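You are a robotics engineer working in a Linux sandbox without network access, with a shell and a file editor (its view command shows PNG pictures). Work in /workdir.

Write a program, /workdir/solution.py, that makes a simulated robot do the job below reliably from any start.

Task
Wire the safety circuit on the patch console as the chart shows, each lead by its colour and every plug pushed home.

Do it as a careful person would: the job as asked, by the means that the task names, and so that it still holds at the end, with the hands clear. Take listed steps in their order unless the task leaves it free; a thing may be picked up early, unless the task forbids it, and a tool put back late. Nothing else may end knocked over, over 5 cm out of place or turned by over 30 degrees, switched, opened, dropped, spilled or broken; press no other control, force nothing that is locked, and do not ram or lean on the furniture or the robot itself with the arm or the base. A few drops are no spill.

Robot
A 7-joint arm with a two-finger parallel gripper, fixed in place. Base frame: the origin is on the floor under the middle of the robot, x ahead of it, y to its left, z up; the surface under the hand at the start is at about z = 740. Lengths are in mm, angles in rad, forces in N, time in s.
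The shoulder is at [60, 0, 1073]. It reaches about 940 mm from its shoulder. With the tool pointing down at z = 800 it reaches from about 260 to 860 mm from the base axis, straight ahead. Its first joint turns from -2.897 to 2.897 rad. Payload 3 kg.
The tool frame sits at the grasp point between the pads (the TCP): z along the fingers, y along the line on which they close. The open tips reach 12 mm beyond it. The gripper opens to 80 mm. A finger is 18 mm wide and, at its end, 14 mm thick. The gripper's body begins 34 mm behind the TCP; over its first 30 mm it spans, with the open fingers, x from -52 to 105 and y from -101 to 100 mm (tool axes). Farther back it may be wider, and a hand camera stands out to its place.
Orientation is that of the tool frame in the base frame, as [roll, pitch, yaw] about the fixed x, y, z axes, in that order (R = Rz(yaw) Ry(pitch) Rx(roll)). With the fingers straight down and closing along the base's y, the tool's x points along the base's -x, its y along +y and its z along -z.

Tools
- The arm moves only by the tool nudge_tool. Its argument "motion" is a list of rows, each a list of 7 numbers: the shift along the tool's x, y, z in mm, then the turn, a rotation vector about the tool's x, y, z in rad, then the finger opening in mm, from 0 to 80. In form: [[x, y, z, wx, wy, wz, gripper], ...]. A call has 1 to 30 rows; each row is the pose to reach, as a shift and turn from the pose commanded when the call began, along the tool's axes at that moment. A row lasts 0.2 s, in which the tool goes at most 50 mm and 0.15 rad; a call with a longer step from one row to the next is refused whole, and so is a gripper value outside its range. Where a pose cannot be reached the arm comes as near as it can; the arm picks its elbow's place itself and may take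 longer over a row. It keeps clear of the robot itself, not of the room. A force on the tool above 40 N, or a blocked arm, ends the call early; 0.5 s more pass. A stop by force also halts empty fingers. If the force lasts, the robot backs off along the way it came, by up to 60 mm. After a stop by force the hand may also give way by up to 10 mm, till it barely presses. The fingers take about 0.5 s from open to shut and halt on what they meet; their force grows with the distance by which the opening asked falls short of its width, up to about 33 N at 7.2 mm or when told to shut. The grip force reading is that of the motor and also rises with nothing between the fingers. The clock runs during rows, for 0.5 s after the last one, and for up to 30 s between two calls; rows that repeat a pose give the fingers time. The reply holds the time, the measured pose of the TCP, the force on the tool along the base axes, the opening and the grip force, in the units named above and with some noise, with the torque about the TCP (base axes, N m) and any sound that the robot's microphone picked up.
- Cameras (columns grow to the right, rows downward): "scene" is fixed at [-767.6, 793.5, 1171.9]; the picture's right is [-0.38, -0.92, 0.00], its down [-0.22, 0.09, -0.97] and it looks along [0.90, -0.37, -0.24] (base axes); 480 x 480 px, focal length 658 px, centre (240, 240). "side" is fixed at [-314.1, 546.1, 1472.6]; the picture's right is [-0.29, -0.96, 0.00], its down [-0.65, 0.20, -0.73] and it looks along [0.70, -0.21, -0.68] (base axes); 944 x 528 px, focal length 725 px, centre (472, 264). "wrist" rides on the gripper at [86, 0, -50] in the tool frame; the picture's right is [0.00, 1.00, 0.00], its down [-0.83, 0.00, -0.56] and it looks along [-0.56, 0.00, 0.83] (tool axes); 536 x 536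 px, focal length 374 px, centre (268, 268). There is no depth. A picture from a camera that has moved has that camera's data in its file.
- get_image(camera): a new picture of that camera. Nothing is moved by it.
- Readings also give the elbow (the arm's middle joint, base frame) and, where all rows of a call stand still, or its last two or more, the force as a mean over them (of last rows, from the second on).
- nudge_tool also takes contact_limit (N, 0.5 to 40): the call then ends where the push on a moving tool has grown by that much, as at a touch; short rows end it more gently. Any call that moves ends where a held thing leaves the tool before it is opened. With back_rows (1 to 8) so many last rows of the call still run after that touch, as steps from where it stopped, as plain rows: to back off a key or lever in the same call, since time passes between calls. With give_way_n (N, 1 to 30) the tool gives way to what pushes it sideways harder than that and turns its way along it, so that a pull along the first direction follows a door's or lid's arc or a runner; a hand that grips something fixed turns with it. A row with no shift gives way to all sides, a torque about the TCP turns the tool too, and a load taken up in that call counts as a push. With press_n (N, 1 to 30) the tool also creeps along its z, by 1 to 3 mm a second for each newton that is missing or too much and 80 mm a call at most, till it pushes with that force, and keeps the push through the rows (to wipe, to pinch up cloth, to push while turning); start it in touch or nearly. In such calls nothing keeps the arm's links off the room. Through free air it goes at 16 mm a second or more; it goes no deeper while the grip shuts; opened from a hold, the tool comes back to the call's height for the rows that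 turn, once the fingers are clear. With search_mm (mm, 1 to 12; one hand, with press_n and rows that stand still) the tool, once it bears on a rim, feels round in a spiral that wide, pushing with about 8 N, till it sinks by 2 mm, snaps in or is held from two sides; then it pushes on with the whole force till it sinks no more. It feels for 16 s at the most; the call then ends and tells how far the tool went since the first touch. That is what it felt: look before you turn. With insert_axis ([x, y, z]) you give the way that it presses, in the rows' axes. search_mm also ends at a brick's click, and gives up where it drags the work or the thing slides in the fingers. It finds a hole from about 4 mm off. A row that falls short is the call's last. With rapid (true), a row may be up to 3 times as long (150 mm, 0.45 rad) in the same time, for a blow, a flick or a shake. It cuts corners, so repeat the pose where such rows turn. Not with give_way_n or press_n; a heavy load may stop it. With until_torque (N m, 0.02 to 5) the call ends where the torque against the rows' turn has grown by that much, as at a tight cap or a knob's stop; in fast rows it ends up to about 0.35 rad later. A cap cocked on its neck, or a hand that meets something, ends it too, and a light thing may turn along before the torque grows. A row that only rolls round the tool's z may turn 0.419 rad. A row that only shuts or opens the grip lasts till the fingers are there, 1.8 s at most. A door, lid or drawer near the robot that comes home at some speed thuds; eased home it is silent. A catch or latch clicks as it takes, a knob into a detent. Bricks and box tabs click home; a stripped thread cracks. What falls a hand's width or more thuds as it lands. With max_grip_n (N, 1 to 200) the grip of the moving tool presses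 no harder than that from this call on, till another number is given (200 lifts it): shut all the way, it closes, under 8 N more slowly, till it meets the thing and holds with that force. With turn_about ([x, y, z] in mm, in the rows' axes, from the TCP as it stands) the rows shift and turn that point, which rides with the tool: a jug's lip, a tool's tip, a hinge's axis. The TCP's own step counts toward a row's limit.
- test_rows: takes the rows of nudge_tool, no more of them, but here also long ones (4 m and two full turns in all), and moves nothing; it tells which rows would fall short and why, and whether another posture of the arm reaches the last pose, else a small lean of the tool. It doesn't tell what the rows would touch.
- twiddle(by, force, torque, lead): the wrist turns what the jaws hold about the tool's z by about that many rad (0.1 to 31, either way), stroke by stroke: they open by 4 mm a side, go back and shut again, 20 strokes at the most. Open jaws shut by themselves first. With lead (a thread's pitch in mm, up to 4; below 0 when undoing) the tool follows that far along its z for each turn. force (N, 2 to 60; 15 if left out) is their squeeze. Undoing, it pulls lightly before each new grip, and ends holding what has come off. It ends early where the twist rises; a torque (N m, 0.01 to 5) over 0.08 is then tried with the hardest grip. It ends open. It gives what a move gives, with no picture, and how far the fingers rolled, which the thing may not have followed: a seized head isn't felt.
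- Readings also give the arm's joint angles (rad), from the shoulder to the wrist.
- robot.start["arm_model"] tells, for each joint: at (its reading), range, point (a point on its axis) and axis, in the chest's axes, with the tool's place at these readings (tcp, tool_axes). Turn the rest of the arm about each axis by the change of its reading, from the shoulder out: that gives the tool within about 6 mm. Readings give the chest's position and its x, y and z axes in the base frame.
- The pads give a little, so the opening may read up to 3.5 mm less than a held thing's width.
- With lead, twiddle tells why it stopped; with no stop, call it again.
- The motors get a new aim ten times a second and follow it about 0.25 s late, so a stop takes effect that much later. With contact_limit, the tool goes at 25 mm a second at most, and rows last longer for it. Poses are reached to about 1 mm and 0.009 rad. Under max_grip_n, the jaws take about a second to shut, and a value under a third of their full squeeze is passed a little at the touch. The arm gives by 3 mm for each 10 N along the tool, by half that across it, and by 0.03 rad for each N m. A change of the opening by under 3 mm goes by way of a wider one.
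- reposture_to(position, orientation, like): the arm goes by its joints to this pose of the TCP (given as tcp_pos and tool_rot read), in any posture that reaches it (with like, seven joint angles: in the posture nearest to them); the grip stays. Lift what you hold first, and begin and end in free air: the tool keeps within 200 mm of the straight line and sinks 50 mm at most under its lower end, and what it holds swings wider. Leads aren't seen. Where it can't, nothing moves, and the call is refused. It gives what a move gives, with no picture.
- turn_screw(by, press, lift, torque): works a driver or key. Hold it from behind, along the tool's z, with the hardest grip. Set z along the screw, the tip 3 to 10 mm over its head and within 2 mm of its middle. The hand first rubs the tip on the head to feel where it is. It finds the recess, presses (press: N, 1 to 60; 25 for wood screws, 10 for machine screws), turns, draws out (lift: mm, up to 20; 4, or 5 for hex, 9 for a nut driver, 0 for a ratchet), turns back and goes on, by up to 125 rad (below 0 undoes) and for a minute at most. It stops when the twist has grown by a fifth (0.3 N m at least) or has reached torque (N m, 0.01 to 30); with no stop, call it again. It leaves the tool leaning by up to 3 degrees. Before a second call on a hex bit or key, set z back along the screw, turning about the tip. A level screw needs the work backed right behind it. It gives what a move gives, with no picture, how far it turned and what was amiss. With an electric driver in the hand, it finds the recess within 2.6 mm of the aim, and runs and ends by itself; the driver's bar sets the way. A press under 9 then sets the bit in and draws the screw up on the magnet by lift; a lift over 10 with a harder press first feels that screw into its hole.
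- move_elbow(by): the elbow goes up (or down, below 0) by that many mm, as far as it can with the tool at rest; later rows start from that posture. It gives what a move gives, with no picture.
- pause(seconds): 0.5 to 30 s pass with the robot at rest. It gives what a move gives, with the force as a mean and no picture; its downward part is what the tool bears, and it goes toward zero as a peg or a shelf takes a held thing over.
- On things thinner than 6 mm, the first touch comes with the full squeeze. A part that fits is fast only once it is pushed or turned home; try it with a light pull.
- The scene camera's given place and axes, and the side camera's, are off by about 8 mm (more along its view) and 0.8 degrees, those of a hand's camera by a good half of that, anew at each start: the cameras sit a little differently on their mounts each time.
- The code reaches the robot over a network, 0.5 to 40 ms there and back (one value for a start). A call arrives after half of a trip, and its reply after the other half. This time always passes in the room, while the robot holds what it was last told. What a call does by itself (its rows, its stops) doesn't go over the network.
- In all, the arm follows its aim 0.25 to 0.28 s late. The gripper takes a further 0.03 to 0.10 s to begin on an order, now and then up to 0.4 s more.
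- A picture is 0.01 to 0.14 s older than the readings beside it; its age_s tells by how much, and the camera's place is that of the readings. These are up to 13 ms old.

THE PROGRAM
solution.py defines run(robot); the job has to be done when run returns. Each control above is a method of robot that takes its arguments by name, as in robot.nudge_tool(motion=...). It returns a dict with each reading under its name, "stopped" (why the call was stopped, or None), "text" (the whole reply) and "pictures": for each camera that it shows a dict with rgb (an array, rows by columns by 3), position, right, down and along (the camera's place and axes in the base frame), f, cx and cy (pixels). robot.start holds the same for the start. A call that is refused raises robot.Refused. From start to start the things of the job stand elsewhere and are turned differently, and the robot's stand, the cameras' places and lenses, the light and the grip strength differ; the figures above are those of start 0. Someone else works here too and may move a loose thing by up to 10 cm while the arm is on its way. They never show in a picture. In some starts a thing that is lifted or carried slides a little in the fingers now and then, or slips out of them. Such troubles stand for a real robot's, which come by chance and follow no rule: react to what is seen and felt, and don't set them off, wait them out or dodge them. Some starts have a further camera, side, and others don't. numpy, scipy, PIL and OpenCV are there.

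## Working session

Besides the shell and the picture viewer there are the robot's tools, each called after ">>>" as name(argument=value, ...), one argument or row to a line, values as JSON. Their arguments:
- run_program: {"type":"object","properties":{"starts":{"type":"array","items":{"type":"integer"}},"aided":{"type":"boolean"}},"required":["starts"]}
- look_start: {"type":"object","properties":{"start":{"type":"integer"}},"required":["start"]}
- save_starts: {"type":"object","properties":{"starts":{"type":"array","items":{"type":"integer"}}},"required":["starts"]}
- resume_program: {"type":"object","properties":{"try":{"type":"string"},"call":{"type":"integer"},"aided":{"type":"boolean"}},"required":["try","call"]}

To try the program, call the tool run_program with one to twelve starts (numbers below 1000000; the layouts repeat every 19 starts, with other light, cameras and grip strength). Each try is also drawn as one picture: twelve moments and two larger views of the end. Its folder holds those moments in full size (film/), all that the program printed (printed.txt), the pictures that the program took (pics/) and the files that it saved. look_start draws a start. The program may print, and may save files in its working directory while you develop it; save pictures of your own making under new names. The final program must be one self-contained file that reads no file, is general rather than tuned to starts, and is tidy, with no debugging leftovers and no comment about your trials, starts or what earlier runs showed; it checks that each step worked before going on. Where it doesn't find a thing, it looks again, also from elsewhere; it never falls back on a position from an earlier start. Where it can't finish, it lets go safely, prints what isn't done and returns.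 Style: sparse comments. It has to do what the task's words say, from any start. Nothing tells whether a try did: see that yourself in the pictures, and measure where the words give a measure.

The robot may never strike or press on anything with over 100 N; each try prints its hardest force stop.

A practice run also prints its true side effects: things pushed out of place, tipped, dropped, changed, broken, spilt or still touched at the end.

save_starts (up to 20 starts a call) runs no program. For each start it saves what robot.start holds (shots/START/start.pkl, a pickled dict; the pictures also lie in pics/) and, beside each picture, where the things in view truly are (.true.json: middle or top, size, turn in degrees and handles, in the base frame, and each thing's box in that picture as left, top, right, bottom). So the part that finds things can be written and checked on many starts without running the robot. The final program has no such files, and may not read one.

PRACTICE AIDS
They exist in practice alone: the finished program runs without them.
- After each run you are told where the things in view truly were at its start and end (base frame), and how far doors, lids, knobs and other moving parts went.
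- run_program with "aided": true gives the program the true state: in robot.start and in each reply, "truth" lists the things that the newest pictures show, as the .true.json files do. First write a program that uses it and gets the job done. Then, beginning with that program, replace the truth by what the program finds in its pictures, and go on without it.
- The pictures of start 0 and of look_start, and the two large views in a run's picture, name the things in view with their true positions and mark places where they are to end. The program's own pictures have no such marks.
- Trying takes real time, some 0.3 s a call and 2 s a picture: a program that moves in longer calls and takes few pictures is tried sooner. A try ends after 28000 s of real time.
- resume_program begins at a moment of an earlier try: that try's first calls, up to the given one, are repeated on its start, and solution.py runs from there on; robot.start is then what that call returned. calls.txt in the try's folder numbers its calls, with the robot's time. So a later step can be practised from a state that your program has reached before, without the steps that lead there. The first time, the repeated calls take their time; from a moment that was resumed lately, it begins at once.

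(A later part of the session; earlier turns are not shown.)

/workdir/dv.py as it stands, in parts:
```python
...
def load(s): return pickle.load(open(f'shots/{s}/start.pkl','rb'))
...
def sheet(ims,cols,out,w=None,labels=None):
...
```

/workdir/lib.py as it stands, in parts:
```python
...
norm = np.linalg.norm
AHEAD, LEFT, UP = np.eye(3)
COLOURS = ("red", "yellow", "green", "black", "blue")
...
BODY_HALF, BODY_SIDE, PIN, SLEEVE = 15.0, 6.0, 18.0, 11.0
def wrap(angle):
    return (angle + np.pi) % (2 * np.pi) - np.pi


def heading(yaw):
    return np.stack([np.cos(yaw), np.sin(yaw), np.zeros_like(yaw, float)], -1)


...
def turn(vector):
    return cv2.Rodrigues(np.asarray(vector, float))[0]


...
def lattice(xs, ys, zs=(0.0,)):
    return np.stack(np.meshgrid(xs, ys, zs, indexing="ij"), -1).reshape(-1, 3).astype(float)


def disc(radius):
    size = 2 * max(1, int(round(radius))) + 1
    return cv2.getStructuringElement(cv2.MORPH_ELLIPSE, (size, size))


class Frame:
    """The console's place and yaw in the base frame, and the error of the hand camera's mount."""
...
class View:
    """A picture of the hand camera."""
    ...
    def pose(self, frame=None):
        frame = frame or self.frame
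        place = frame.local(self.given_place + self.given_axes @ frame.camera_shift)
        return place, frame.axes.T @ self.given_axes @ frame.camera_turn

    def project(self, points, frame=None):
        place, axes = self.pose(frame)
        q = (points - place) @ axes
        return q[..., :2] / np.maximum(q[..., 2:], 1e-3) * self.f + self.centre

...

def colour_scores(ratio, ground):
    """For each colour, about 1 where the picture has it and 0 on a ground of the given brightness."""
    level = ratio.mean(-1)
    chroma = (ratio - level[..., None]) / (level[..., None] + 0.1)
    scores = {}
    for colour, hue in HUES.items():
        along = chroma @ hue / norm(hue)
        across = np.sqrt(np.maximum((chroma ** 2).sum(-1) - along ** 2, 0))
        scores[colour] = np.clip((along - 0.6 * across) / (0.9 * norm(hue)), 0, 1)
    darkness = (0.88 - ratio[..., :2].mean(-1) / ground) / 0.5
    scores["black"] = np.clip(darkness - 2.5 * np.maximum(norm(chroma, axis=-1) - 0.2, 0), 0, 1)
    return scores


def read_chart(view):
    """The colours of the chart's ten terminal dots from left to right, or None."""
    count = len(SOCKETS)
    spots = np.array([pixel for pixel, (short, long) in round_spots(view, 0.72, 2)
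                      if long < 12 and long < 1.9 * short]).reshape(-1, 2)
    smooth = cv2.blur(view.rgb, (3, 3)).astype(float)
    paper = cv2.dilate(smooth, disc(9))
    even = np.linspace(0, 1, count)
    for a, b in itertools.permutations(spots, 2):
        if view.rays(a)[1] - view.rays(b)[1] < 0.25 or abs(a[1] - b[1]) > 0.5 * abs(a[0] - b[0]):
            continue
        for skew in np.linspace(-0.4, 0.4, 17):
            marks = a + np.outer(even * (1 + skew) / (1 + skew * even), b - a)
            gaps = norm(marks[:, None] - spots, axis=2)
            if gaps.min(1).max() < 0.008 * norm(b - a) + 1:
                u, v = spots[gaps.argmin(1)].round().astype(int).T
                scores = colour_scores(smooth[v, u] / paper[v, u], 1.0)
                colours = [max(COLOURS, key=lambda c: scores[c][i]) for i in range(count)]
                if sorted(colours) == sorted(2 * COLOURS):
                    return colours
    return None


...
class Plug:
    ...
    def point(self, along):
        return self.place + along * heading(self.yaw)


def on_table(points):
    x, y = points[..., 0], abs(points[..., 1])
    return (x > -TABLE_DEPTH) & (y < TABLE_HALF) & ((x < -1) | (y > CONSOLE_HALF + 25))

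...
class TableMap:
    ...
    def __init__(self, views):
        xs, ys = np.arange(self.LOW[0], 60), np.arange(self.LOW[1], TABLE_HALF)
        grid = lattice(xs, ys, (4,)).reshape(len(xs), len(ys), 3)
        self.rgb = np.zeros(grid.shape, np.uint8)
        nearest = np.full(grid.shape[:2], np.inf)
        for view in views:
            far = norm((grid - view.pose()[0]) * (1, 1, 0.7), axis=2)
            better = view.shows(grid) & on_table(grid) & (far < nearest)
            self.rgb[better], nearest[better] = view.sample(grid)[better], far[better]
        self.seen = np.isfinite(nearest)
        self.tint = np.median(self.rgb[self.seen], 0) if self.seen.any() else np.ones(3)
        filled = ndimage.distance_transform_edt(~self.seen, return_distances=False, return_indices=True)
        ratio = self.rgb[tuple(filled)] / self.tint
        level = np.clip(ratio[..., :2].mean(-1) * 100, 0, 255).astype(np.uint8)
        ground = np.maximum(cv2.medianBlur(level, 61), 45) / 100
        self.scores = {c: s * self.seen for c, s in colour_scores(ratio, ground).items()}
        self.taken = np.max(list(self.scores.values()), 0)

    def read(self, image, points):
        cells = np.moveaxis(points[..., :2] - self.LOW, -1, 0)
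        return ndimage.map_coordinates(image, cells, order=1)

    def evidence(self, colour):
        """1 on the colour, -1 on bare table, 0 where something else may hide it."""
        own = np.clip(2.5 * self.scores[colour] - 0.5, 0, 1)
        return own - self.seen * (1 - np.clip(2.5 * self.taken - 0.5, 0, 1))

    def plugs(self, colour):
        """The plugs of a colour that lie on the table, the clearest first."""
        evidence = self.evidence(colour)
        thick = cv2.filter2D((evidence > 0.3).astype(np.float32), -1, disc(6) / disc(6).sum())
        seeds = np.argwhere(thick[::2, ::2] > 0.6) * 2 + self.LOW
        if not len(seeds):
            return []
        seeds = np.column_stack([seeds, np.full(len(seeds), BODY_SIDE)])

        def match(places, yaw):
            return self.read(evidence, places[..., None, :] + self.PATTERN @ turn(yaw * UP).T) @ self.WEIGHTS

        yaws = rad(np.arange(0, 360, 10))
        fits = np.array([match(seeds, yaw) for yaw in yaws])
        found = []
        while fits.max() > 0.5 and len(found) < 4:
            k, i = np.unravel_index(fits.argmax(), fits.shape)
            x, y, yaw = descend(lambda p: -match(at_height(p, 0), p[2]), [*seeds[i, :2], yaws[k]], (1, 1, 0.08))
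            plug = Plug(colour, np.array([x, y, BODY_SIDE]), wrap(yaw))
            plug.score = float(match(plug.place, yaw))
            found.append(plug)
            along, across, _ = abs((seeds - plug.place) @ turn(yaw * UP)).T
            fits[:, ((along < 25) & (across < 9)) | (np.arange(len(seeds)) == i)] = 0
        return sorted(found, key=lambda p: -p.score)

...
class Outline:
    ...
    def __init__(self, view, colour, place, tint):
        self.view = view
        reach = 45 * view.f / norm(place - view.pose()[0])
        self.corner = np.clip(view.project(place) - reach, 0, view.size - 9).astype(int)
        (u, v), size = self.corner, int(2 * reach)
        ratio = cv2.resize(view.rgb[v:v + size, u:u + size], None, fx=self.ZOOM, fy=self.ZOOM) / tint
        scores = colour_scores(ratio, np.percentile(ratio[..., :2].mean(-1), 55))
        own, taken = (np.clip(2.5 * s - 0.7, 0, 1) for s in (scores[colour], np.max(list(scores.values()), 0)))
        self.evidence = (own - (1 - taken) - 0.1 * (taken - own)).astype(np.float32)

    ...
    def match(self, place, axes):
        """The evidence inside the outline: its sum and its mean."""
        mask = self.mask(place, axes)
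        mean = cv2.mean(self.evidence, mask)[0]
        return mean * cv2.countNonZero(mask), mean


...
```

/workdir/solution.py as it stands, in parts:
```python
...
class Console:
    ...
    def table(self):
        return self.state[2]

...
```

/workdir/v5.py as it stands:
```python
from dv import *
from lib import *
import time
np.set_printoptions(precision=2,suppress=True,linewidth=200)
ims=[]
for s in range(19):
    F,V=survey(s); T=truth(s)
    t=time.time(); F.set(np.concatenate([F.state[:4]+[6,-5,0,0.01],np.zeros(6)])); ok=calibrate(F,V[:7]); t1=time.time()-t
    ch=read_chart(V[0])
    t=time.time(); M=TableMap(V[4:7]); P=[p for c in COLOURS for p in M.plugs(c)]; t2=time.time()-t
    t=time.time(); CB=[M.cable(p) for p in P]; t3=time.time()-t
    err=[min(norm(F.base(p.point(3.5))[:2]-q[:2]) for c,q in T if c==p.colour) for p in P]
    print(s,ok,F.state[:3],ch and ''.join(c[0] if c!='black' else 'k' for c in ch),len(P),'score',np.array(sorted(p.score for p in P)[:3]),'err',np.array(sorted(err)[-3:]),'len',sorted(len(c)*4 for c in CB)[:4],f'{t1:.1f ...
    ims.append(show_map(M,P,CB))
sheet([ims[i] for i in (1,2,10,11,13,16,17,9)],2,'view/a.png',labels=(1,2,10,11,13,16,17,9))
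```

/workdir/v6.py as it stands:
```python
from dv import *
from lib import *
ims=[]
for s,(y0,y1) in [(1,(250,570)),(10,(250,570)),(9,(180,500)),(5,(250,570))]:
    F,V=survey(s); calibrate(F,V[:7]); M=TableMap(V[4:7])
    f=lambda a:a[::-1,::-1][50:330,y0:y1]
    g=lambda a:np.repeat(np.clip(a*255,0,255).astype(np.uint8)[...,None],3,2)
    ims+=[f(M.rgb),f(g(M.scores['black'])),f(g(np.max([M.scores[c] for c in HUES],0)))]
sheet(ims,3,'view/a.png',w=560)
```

View /workdir/view/a.png

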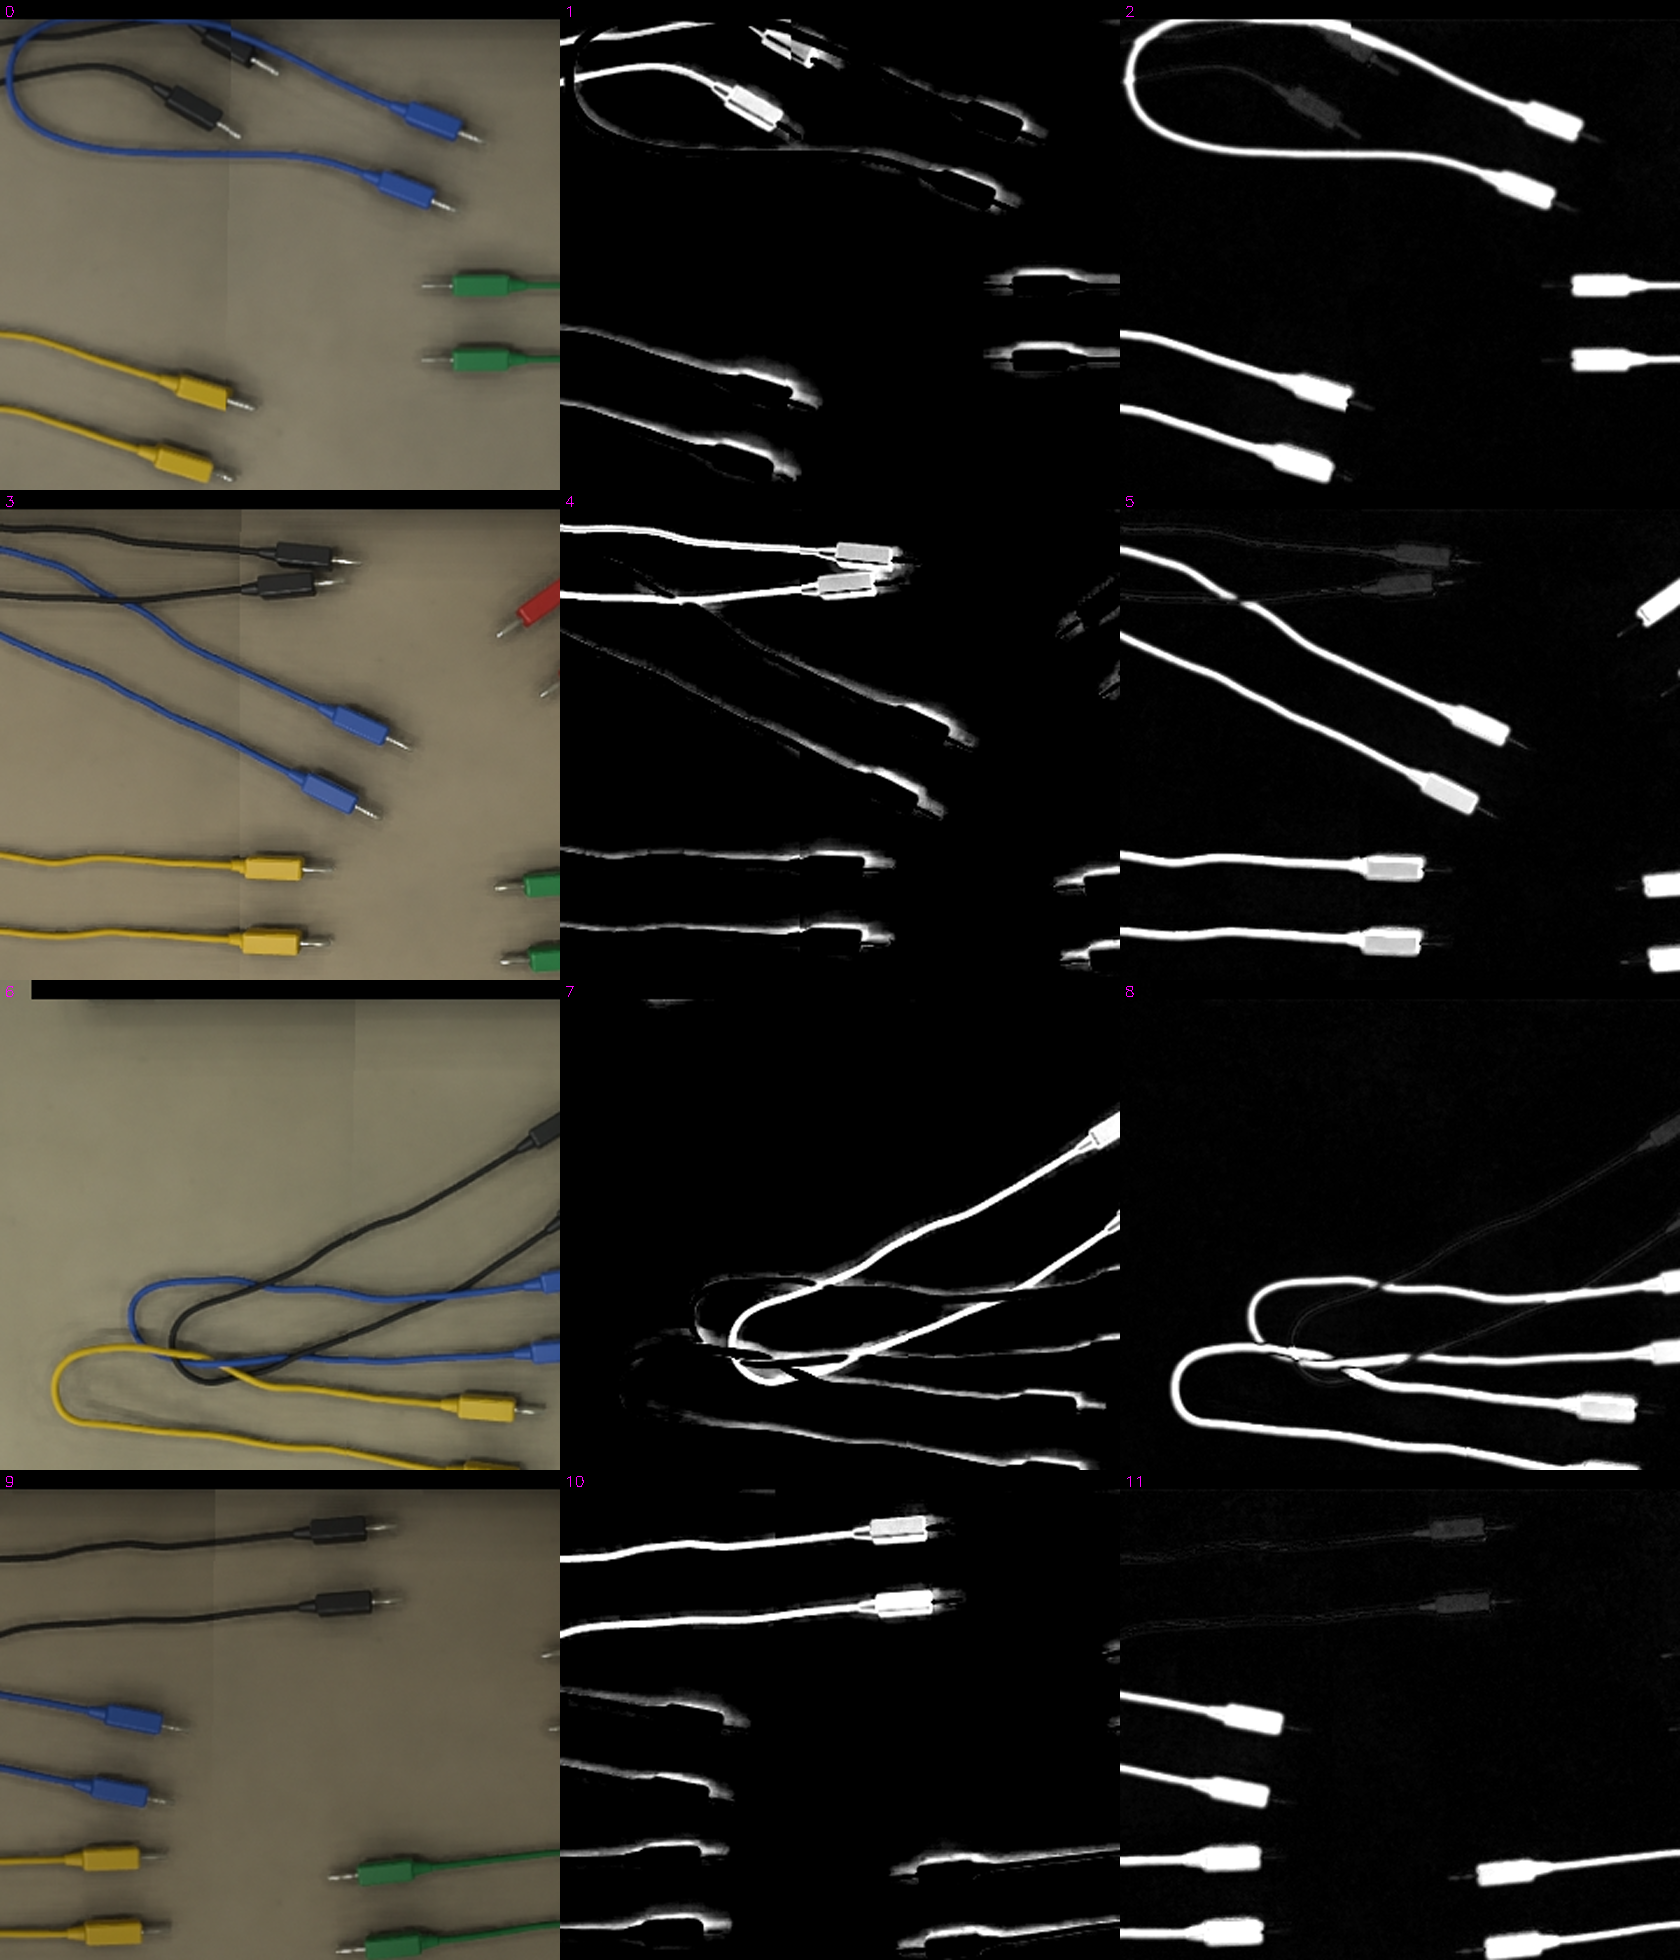

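```bash
cd /workdir && python - <<'E'
s=open('src/20_console.py').read()
a=s.index("    darkness = (0.88"); b=s.index("def read_chart")
s=s[:a]+'''    # Black plastic is bluer than a shadow on the table.
    darkness = 1 - ratio[..., :2].mean(-1) / ground
    cool = np.clip(chroma[..., 2] - chroma[..., 0], -0.1, 0.18)
    black = np.minimum((darkness + 1.2 * cool - 0.3) / 0.45, (darkness - 0.2) / 0.2)
    coloured = cv2.dilate(np.clip(3 * np.max(list(scores.values()), 0) - 1.2, 0, 1), disc(fringe))
    scores["black"] = np.clip(black, 0, 1) * (1 - coloured)
    return scores


'''+s[b:]
s=s.replace("def colour_scores(ratio, ground):","def colour_scores(ratio, ground, fringe=1):")
s=s.replace("/ (0.9 * norm(hue)), 0, 1)","/ norm(hue), 0, 1)")
s=s.replace('''    paper = cv2.dilate(smooth, disc(9))
''','''    scores = colour_scores(smooth / np.maximum(cv2.dilate(smooth, disc(9)), 1), 1.0)
''').replace('''                u, v = spots[gaps.argmin(1)].round().astype(int).T
                scores = colour_scores(smooth[v, u] / paper[v, u], 1.0)
                colours = [max(COLOURS, key=lambda c: scores[c][i]) for i in range(count)]
''','''                dots = spots[gaps.argmin(1)].round().astype(int)
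                colours = [max(COLOURS, key=lambda c: scores[c][v, u]) for u, v in dots]
''')
open('src/20_console.py','w').write(s)
s=open('src/30_table.py').read()
s=s.replace('''        own = np.clip(2.5 * self.scores[colour] - 0.5, 0, 1)
        return own - self.seen * (1 - np.clip(2.5 * self.taken - 0.5, 0, 1))''','''        return self.scores[colour] - self.seen * (1 - self.taken)''')
s=s.replace("{c: s * self.seen for c, s in","{c: np.clip(2.5 * s - 0.9, 0, 1) * self.seen for c, s in")
s=s.replace('''            plug = Plug(colour, np.array([x, y, BODY_SIDE]), wrap(yaw))
            plug.score = float(match(plug.place, yaw))
            found.append(plug)
            along, across, _ = abs((seeds - plug.place) @ turn(yaw * UP)).T
            fits[:, ((along < 25) & (across < 9)) | (np.arange(len(seeds)) == i)] = 0
''','''            place = np.array([x, y, BODY_SIDE])
            if not any(other.covers(place) for other in found):
                found.append(Plug(colour, place, wrap(yaw), float(match(place, yaw))))
            fits[:, found[-1].covers(seeds)] = fits[:, i] = 0
''').replace('''        return self.place + along * heading(self.yaw)
''','''        return self.place + along * heading(self.yaw)

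    def covers(self, points):
        offsets = (points - self.point(-4)) @ turn(self.yaw * UP)
        return (abs(offsets[..., 0]) < 28) & (abs(offsets[..., 1]) < 10)
''').replace("ratio[..., :2].mean(-1), 55))","ratio[..., :2].mean(-1), 55), 4)").replace("2.5 * s - 0.7","2.5 * s - 0.9")
open('src/30_table.py','w').write(s)
E
cat src/[0-3]*.py > lib.py; sed -i "s/'score',np.array(sorted(p.score for p in P)\[:3\])/'score',np.array(sorted(p.score for p in P)[:4])/" v5.py; python v5.py; python v6.py
```

```text
0 True [409.15 415.41 739.94] ygrbgkrykb 10 score [0.91 0.98 0.98 0.98] err [2.4  2.84 3.47] len [76, 220, 424, 424] 0.3 0.4 0.4
1 True [513.46 522.03 739.92] ygrbgkrykb 9 score [0.9  0.99 0.99 0.99] err [1.78 2.77 2.92] len [424, 424, 424, 424] 0.3 0.4 0.3
2 True [477.81 556.94 740.14] ygrbgkrykb 10 score [0.85 0.94 0.97 0.97] err [1.03 1.06 1.4 ] len [60, 116, 424, 424] 0.3 0.4 0.4
3 True [581.66 106.01 739.95] ygrbgkrykb 10 score [0.81 0.95 0.97 0.98] err [2.07 2.11 3.35] len [132, 232, 424, 424] 0.3 0.4 0.4
4 True [408.75 556.97 739.78] ygrbgkrykb 10 score [0.91 0.94 0.95 0.97] err [2.3  2.48 2.52] len [84, 168, 408, 424] 0.3 0.4 0.4
5 True [514.65 520.15 739.95] ygrbgkrykb 10 score [0.9  0.98 0.98 0.99] err [2.53 2.77 2.93] len [424, 424, 424, 424] 0.3 0.4 0.4
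6 True [443.84 521.91 740.05] ygrbgkrykb 10 score [0.89 0.91 0.92 0.95] err [2.21 2.54 3.15] len [396, 424, 424, 424] 0.3 0.4 0.4
7 True [583.42 520.36 740.14] ygrbgkrykb 9 score [0.97 0.97 0.98 0.99] err [1.7  1.74 2.52] len [424, 424, 424, 424] 0.3 0.4 0.4
8 True [549.59 557.29 739.96] ygrbgkrykb 10 score [0.93 0.96 0.97 0.97] err [2.46 2.8  3.23] len [424, 424, 424, 424] 0.3 0.4 0.4
9 True [513.22 449.47 739.84] ygrbgkrykb 10 score [0.92 0.92 0.97 0.97] err [1.98 2.4  2.49] len [124, 224, 404, 424] 0.3 0.4 0.4
10 True [514.62 520.07 740.  ] ygrbgkrykb 10 score [0.77 0.8  0.9  0.92] err [2.71 3.04 3.64] len [424, 424, 424, 424] 0.3 0.4 0.4
11 True [580.75 105.27 739.95] ygrbgkrykb 10 score [0.81 0.86 0.97 0.97] err [1.15 1.53 1.59] len [72, 196, 200, 240] 0.3 0.4 0.4
12 True [408.53 414.28 740.01] ygrbgkrykb 10 score [0.67 0.94 0.99 0.99] err [2.71 2.8  3.22] len [80, 180, 424, 424] 0.3 0.4 0.4
13 True [549.36 555.58 740.15] ygrbgkrykb 10 score [0.75 0.91 0.93 0.93] err [2.09 2.15 2.38] len [96, 220, 424, 424] 0.3 0.4 0.4
14 True [408.66 415.84 740.15] ygrbgkrykb 10 score [0.95 0.96 0.98 0.99] err [2.43 2.47 2.7 ] len [424, 424, 424, 424] 0.3 0.4 0.4
15 True [373.19 520.89 740.  ] ygrbgkrykb 10 score [0.81 0.93 0.97 0.97] err [2.17 2.35 3.87] len [68, 188, 196, 232] 0.3 0.4 0.4
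16 True [549.41 555.76 740.46] ygrbgkrykb 10 score [0.81 0.84 0.92 0.93] err [1.55 1.87 2.36] len [88, 160, 208, 212] 0.3 0.4 0.4
17 True [478.69 555.38 739.9 ] ygrbgkrykb 10 score [0.8  0.92 0.93 0.95] err [2.12 2.37 2.48] len [68, 200, 424, 424] 0.3 0.4 0.4
18 True [581.27 103.87 739.95] ygrbgkrykb 10 score [0.92 0.97 0.98 0.98] err [2.02 2.03 2.91] len [132, 216, 424, 424] 0.3 0.5 0.5
```

View /workdir/view/a.png

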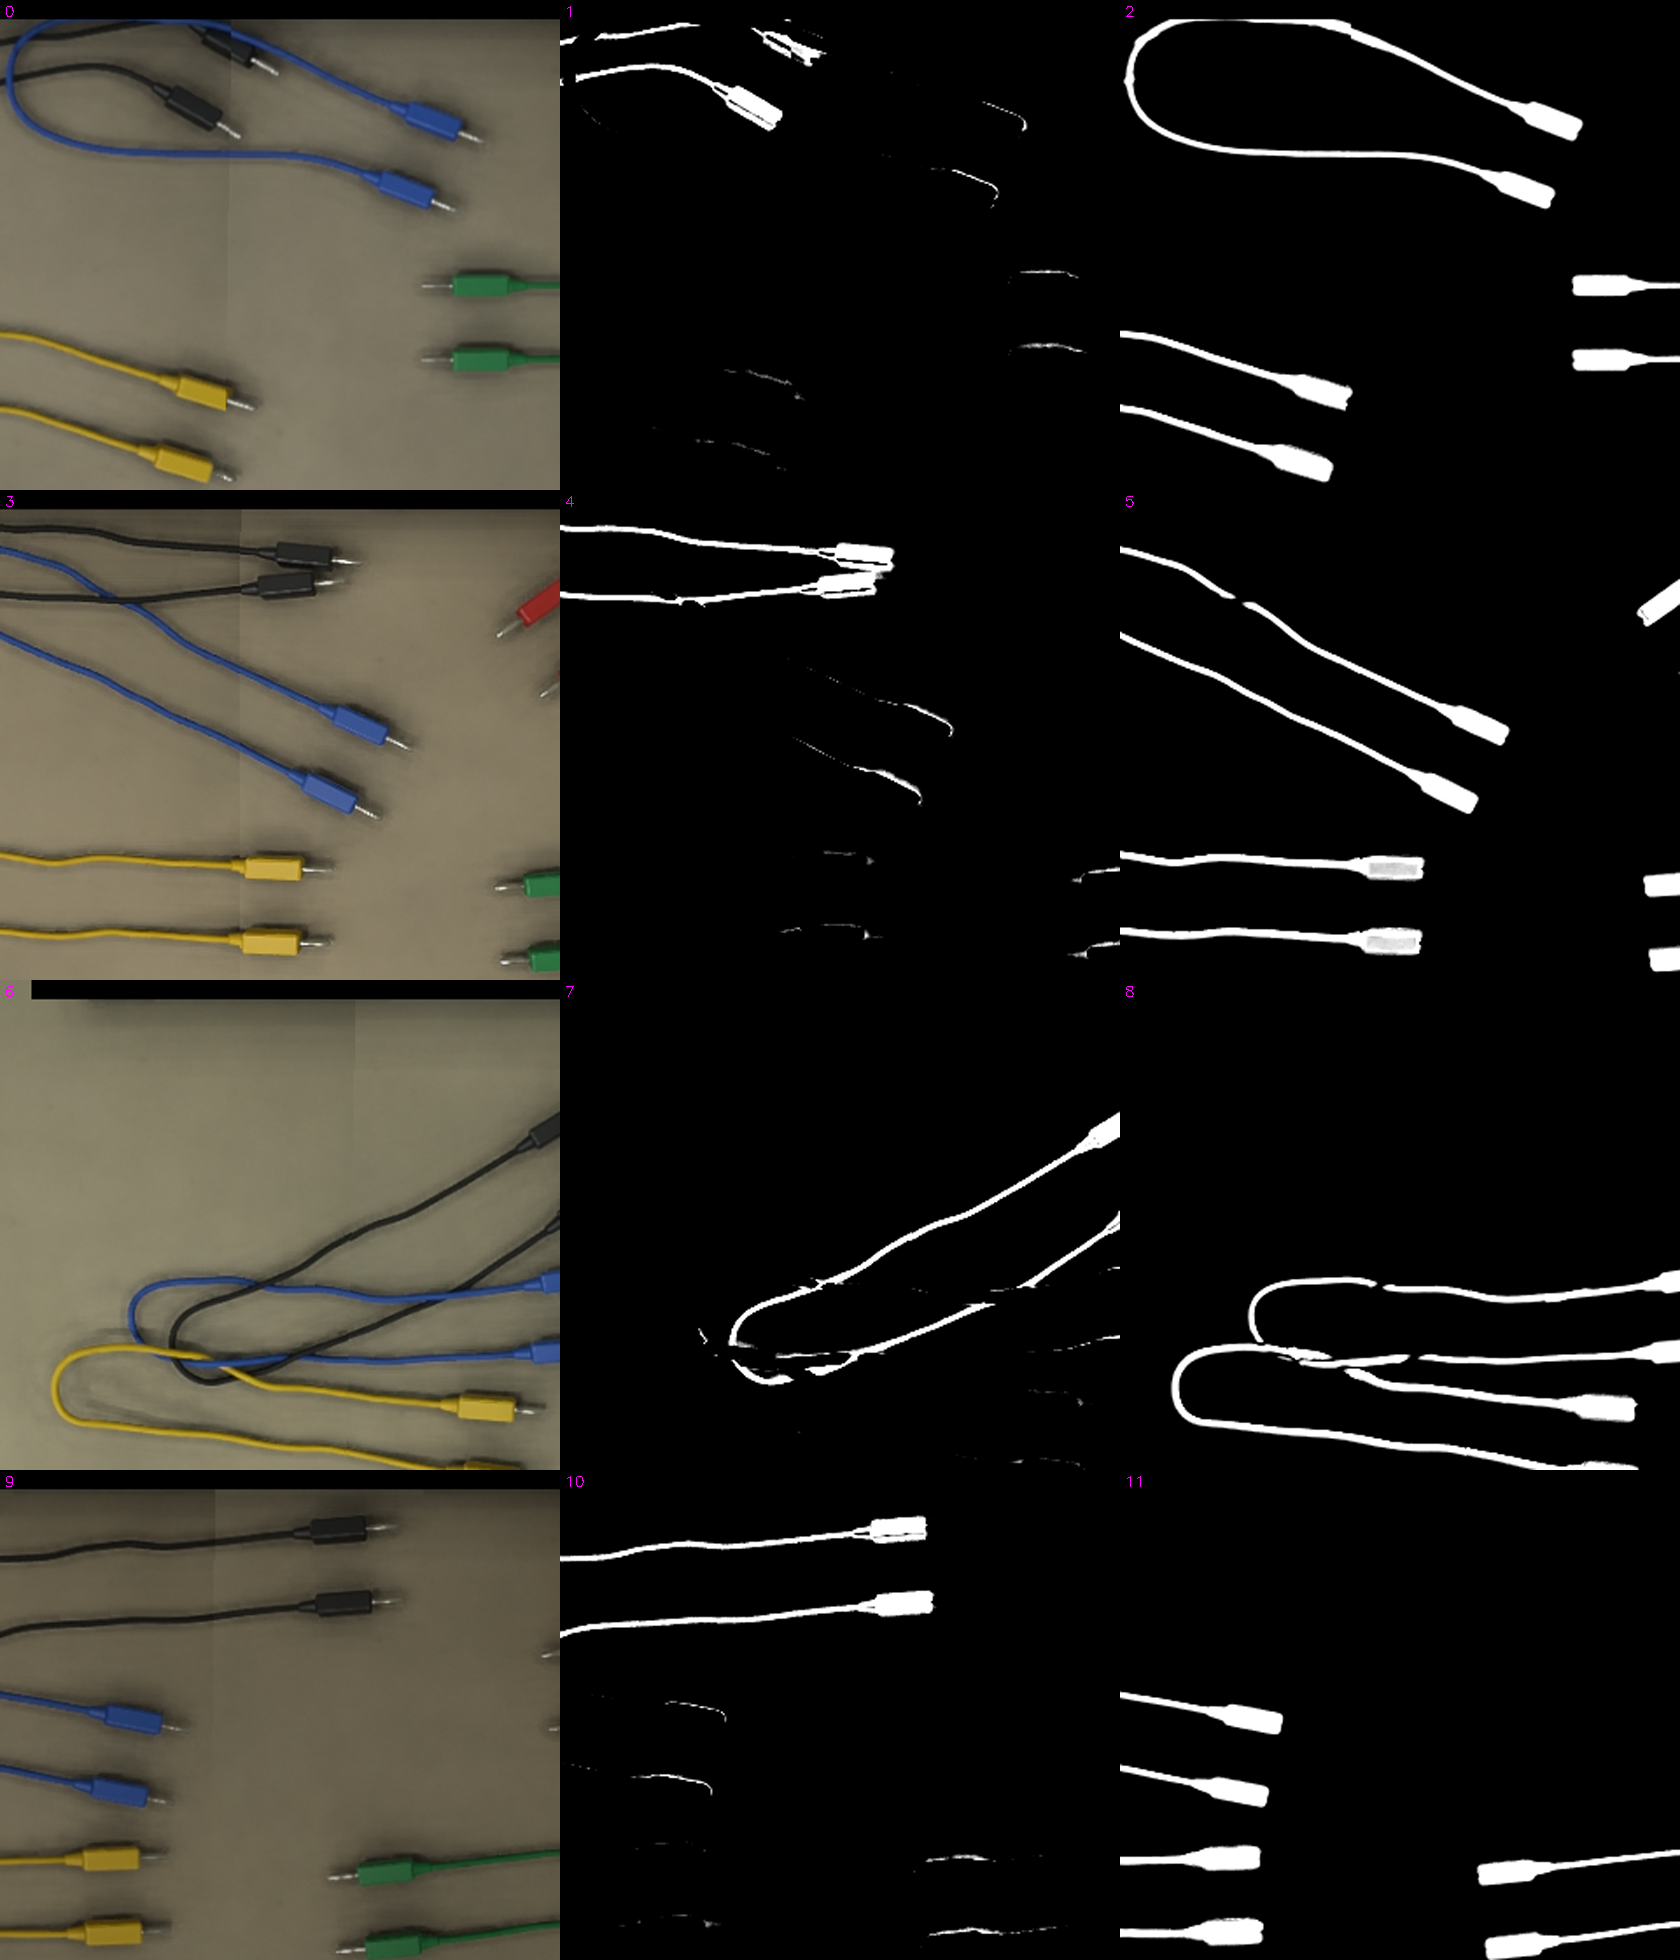

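```bash
cd /workdir && cat > v7.py <<'E'
from dv import *
from lib import *
ims=[]
def add(pic,rd):
    v=View(pic,Frame((0,0,0,0,0,0,0,0,0,0)))
    R=Rotation.from_euler('xyz',rd['tool_rot']).as_matrix(); p=np.array(rd['tcp_pos'])
    c=v.project(p-60*R[:,2]); r=int(170*v.f/norm(p-v.pose()[0])); K=500/(2*r)
    A=np.array([[K,0,250-K*c[0]],[0,K,250-K*c[1]]])
    im=cv2.warpAffine(v.rgb,A,(500,500),flags=cv2.INTER_CUBIC); im=np.clip(im*1.3,0,255).astype(np.uint8)
    for xs,ys,zs in [((-21,21),(-102,102),(-110,-34)),((-53,-21),(-35,35),(-110,-43)),((60,106),(-45,45),(-100,-46))]:
        P=lattice(xs,ys,zs); px=v.project(p+P@R.T)@A[:,:2].T+A[:,2]
        for i,j in itertools.combinations(range(8),2):
            if (P[i]!=P[j]).sum()==1: cv2.line(im,tuple(px[i].round().astype(int)),tuple(px[j].round().astype(int)),(255,0,255),1)
    ims.append(im)
L=pickle.load(open('runs/005_start0/log.pkl','rb'))
for tag,cam,rep,rd in L:
    if cam=='side': add(rep['pictures']['side'],rd)
ims=[ims[0],ims[2]]
L=pickle.load(open('runs/003_start0/log.pkl','rb'))
print([(t,c) for t,c,_,_ in L])
for tag,cam,rep,rd in L:
    if cam!='wrist' and len(ims)<6: add(rep['pictures'][cam],rd)
sheet(ims,3,'view/a.png')
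E
python v7.py
```

```text
[('', 'wrist'), ('', 'wrist'), ('', 'wrist'), ('', 'wrist'), ('', 'wrist'), ('', 'wrist'), ('', 'wrist'), ('', 'wrist'), ('', 'wrist'), ('', 'wrist'), ('', 'wrist'), ('', 'wrist'), ('', 'side'), ('', 'scene'), ('', 'side'), ('', 'scene'), ('', 'wrist')]
```

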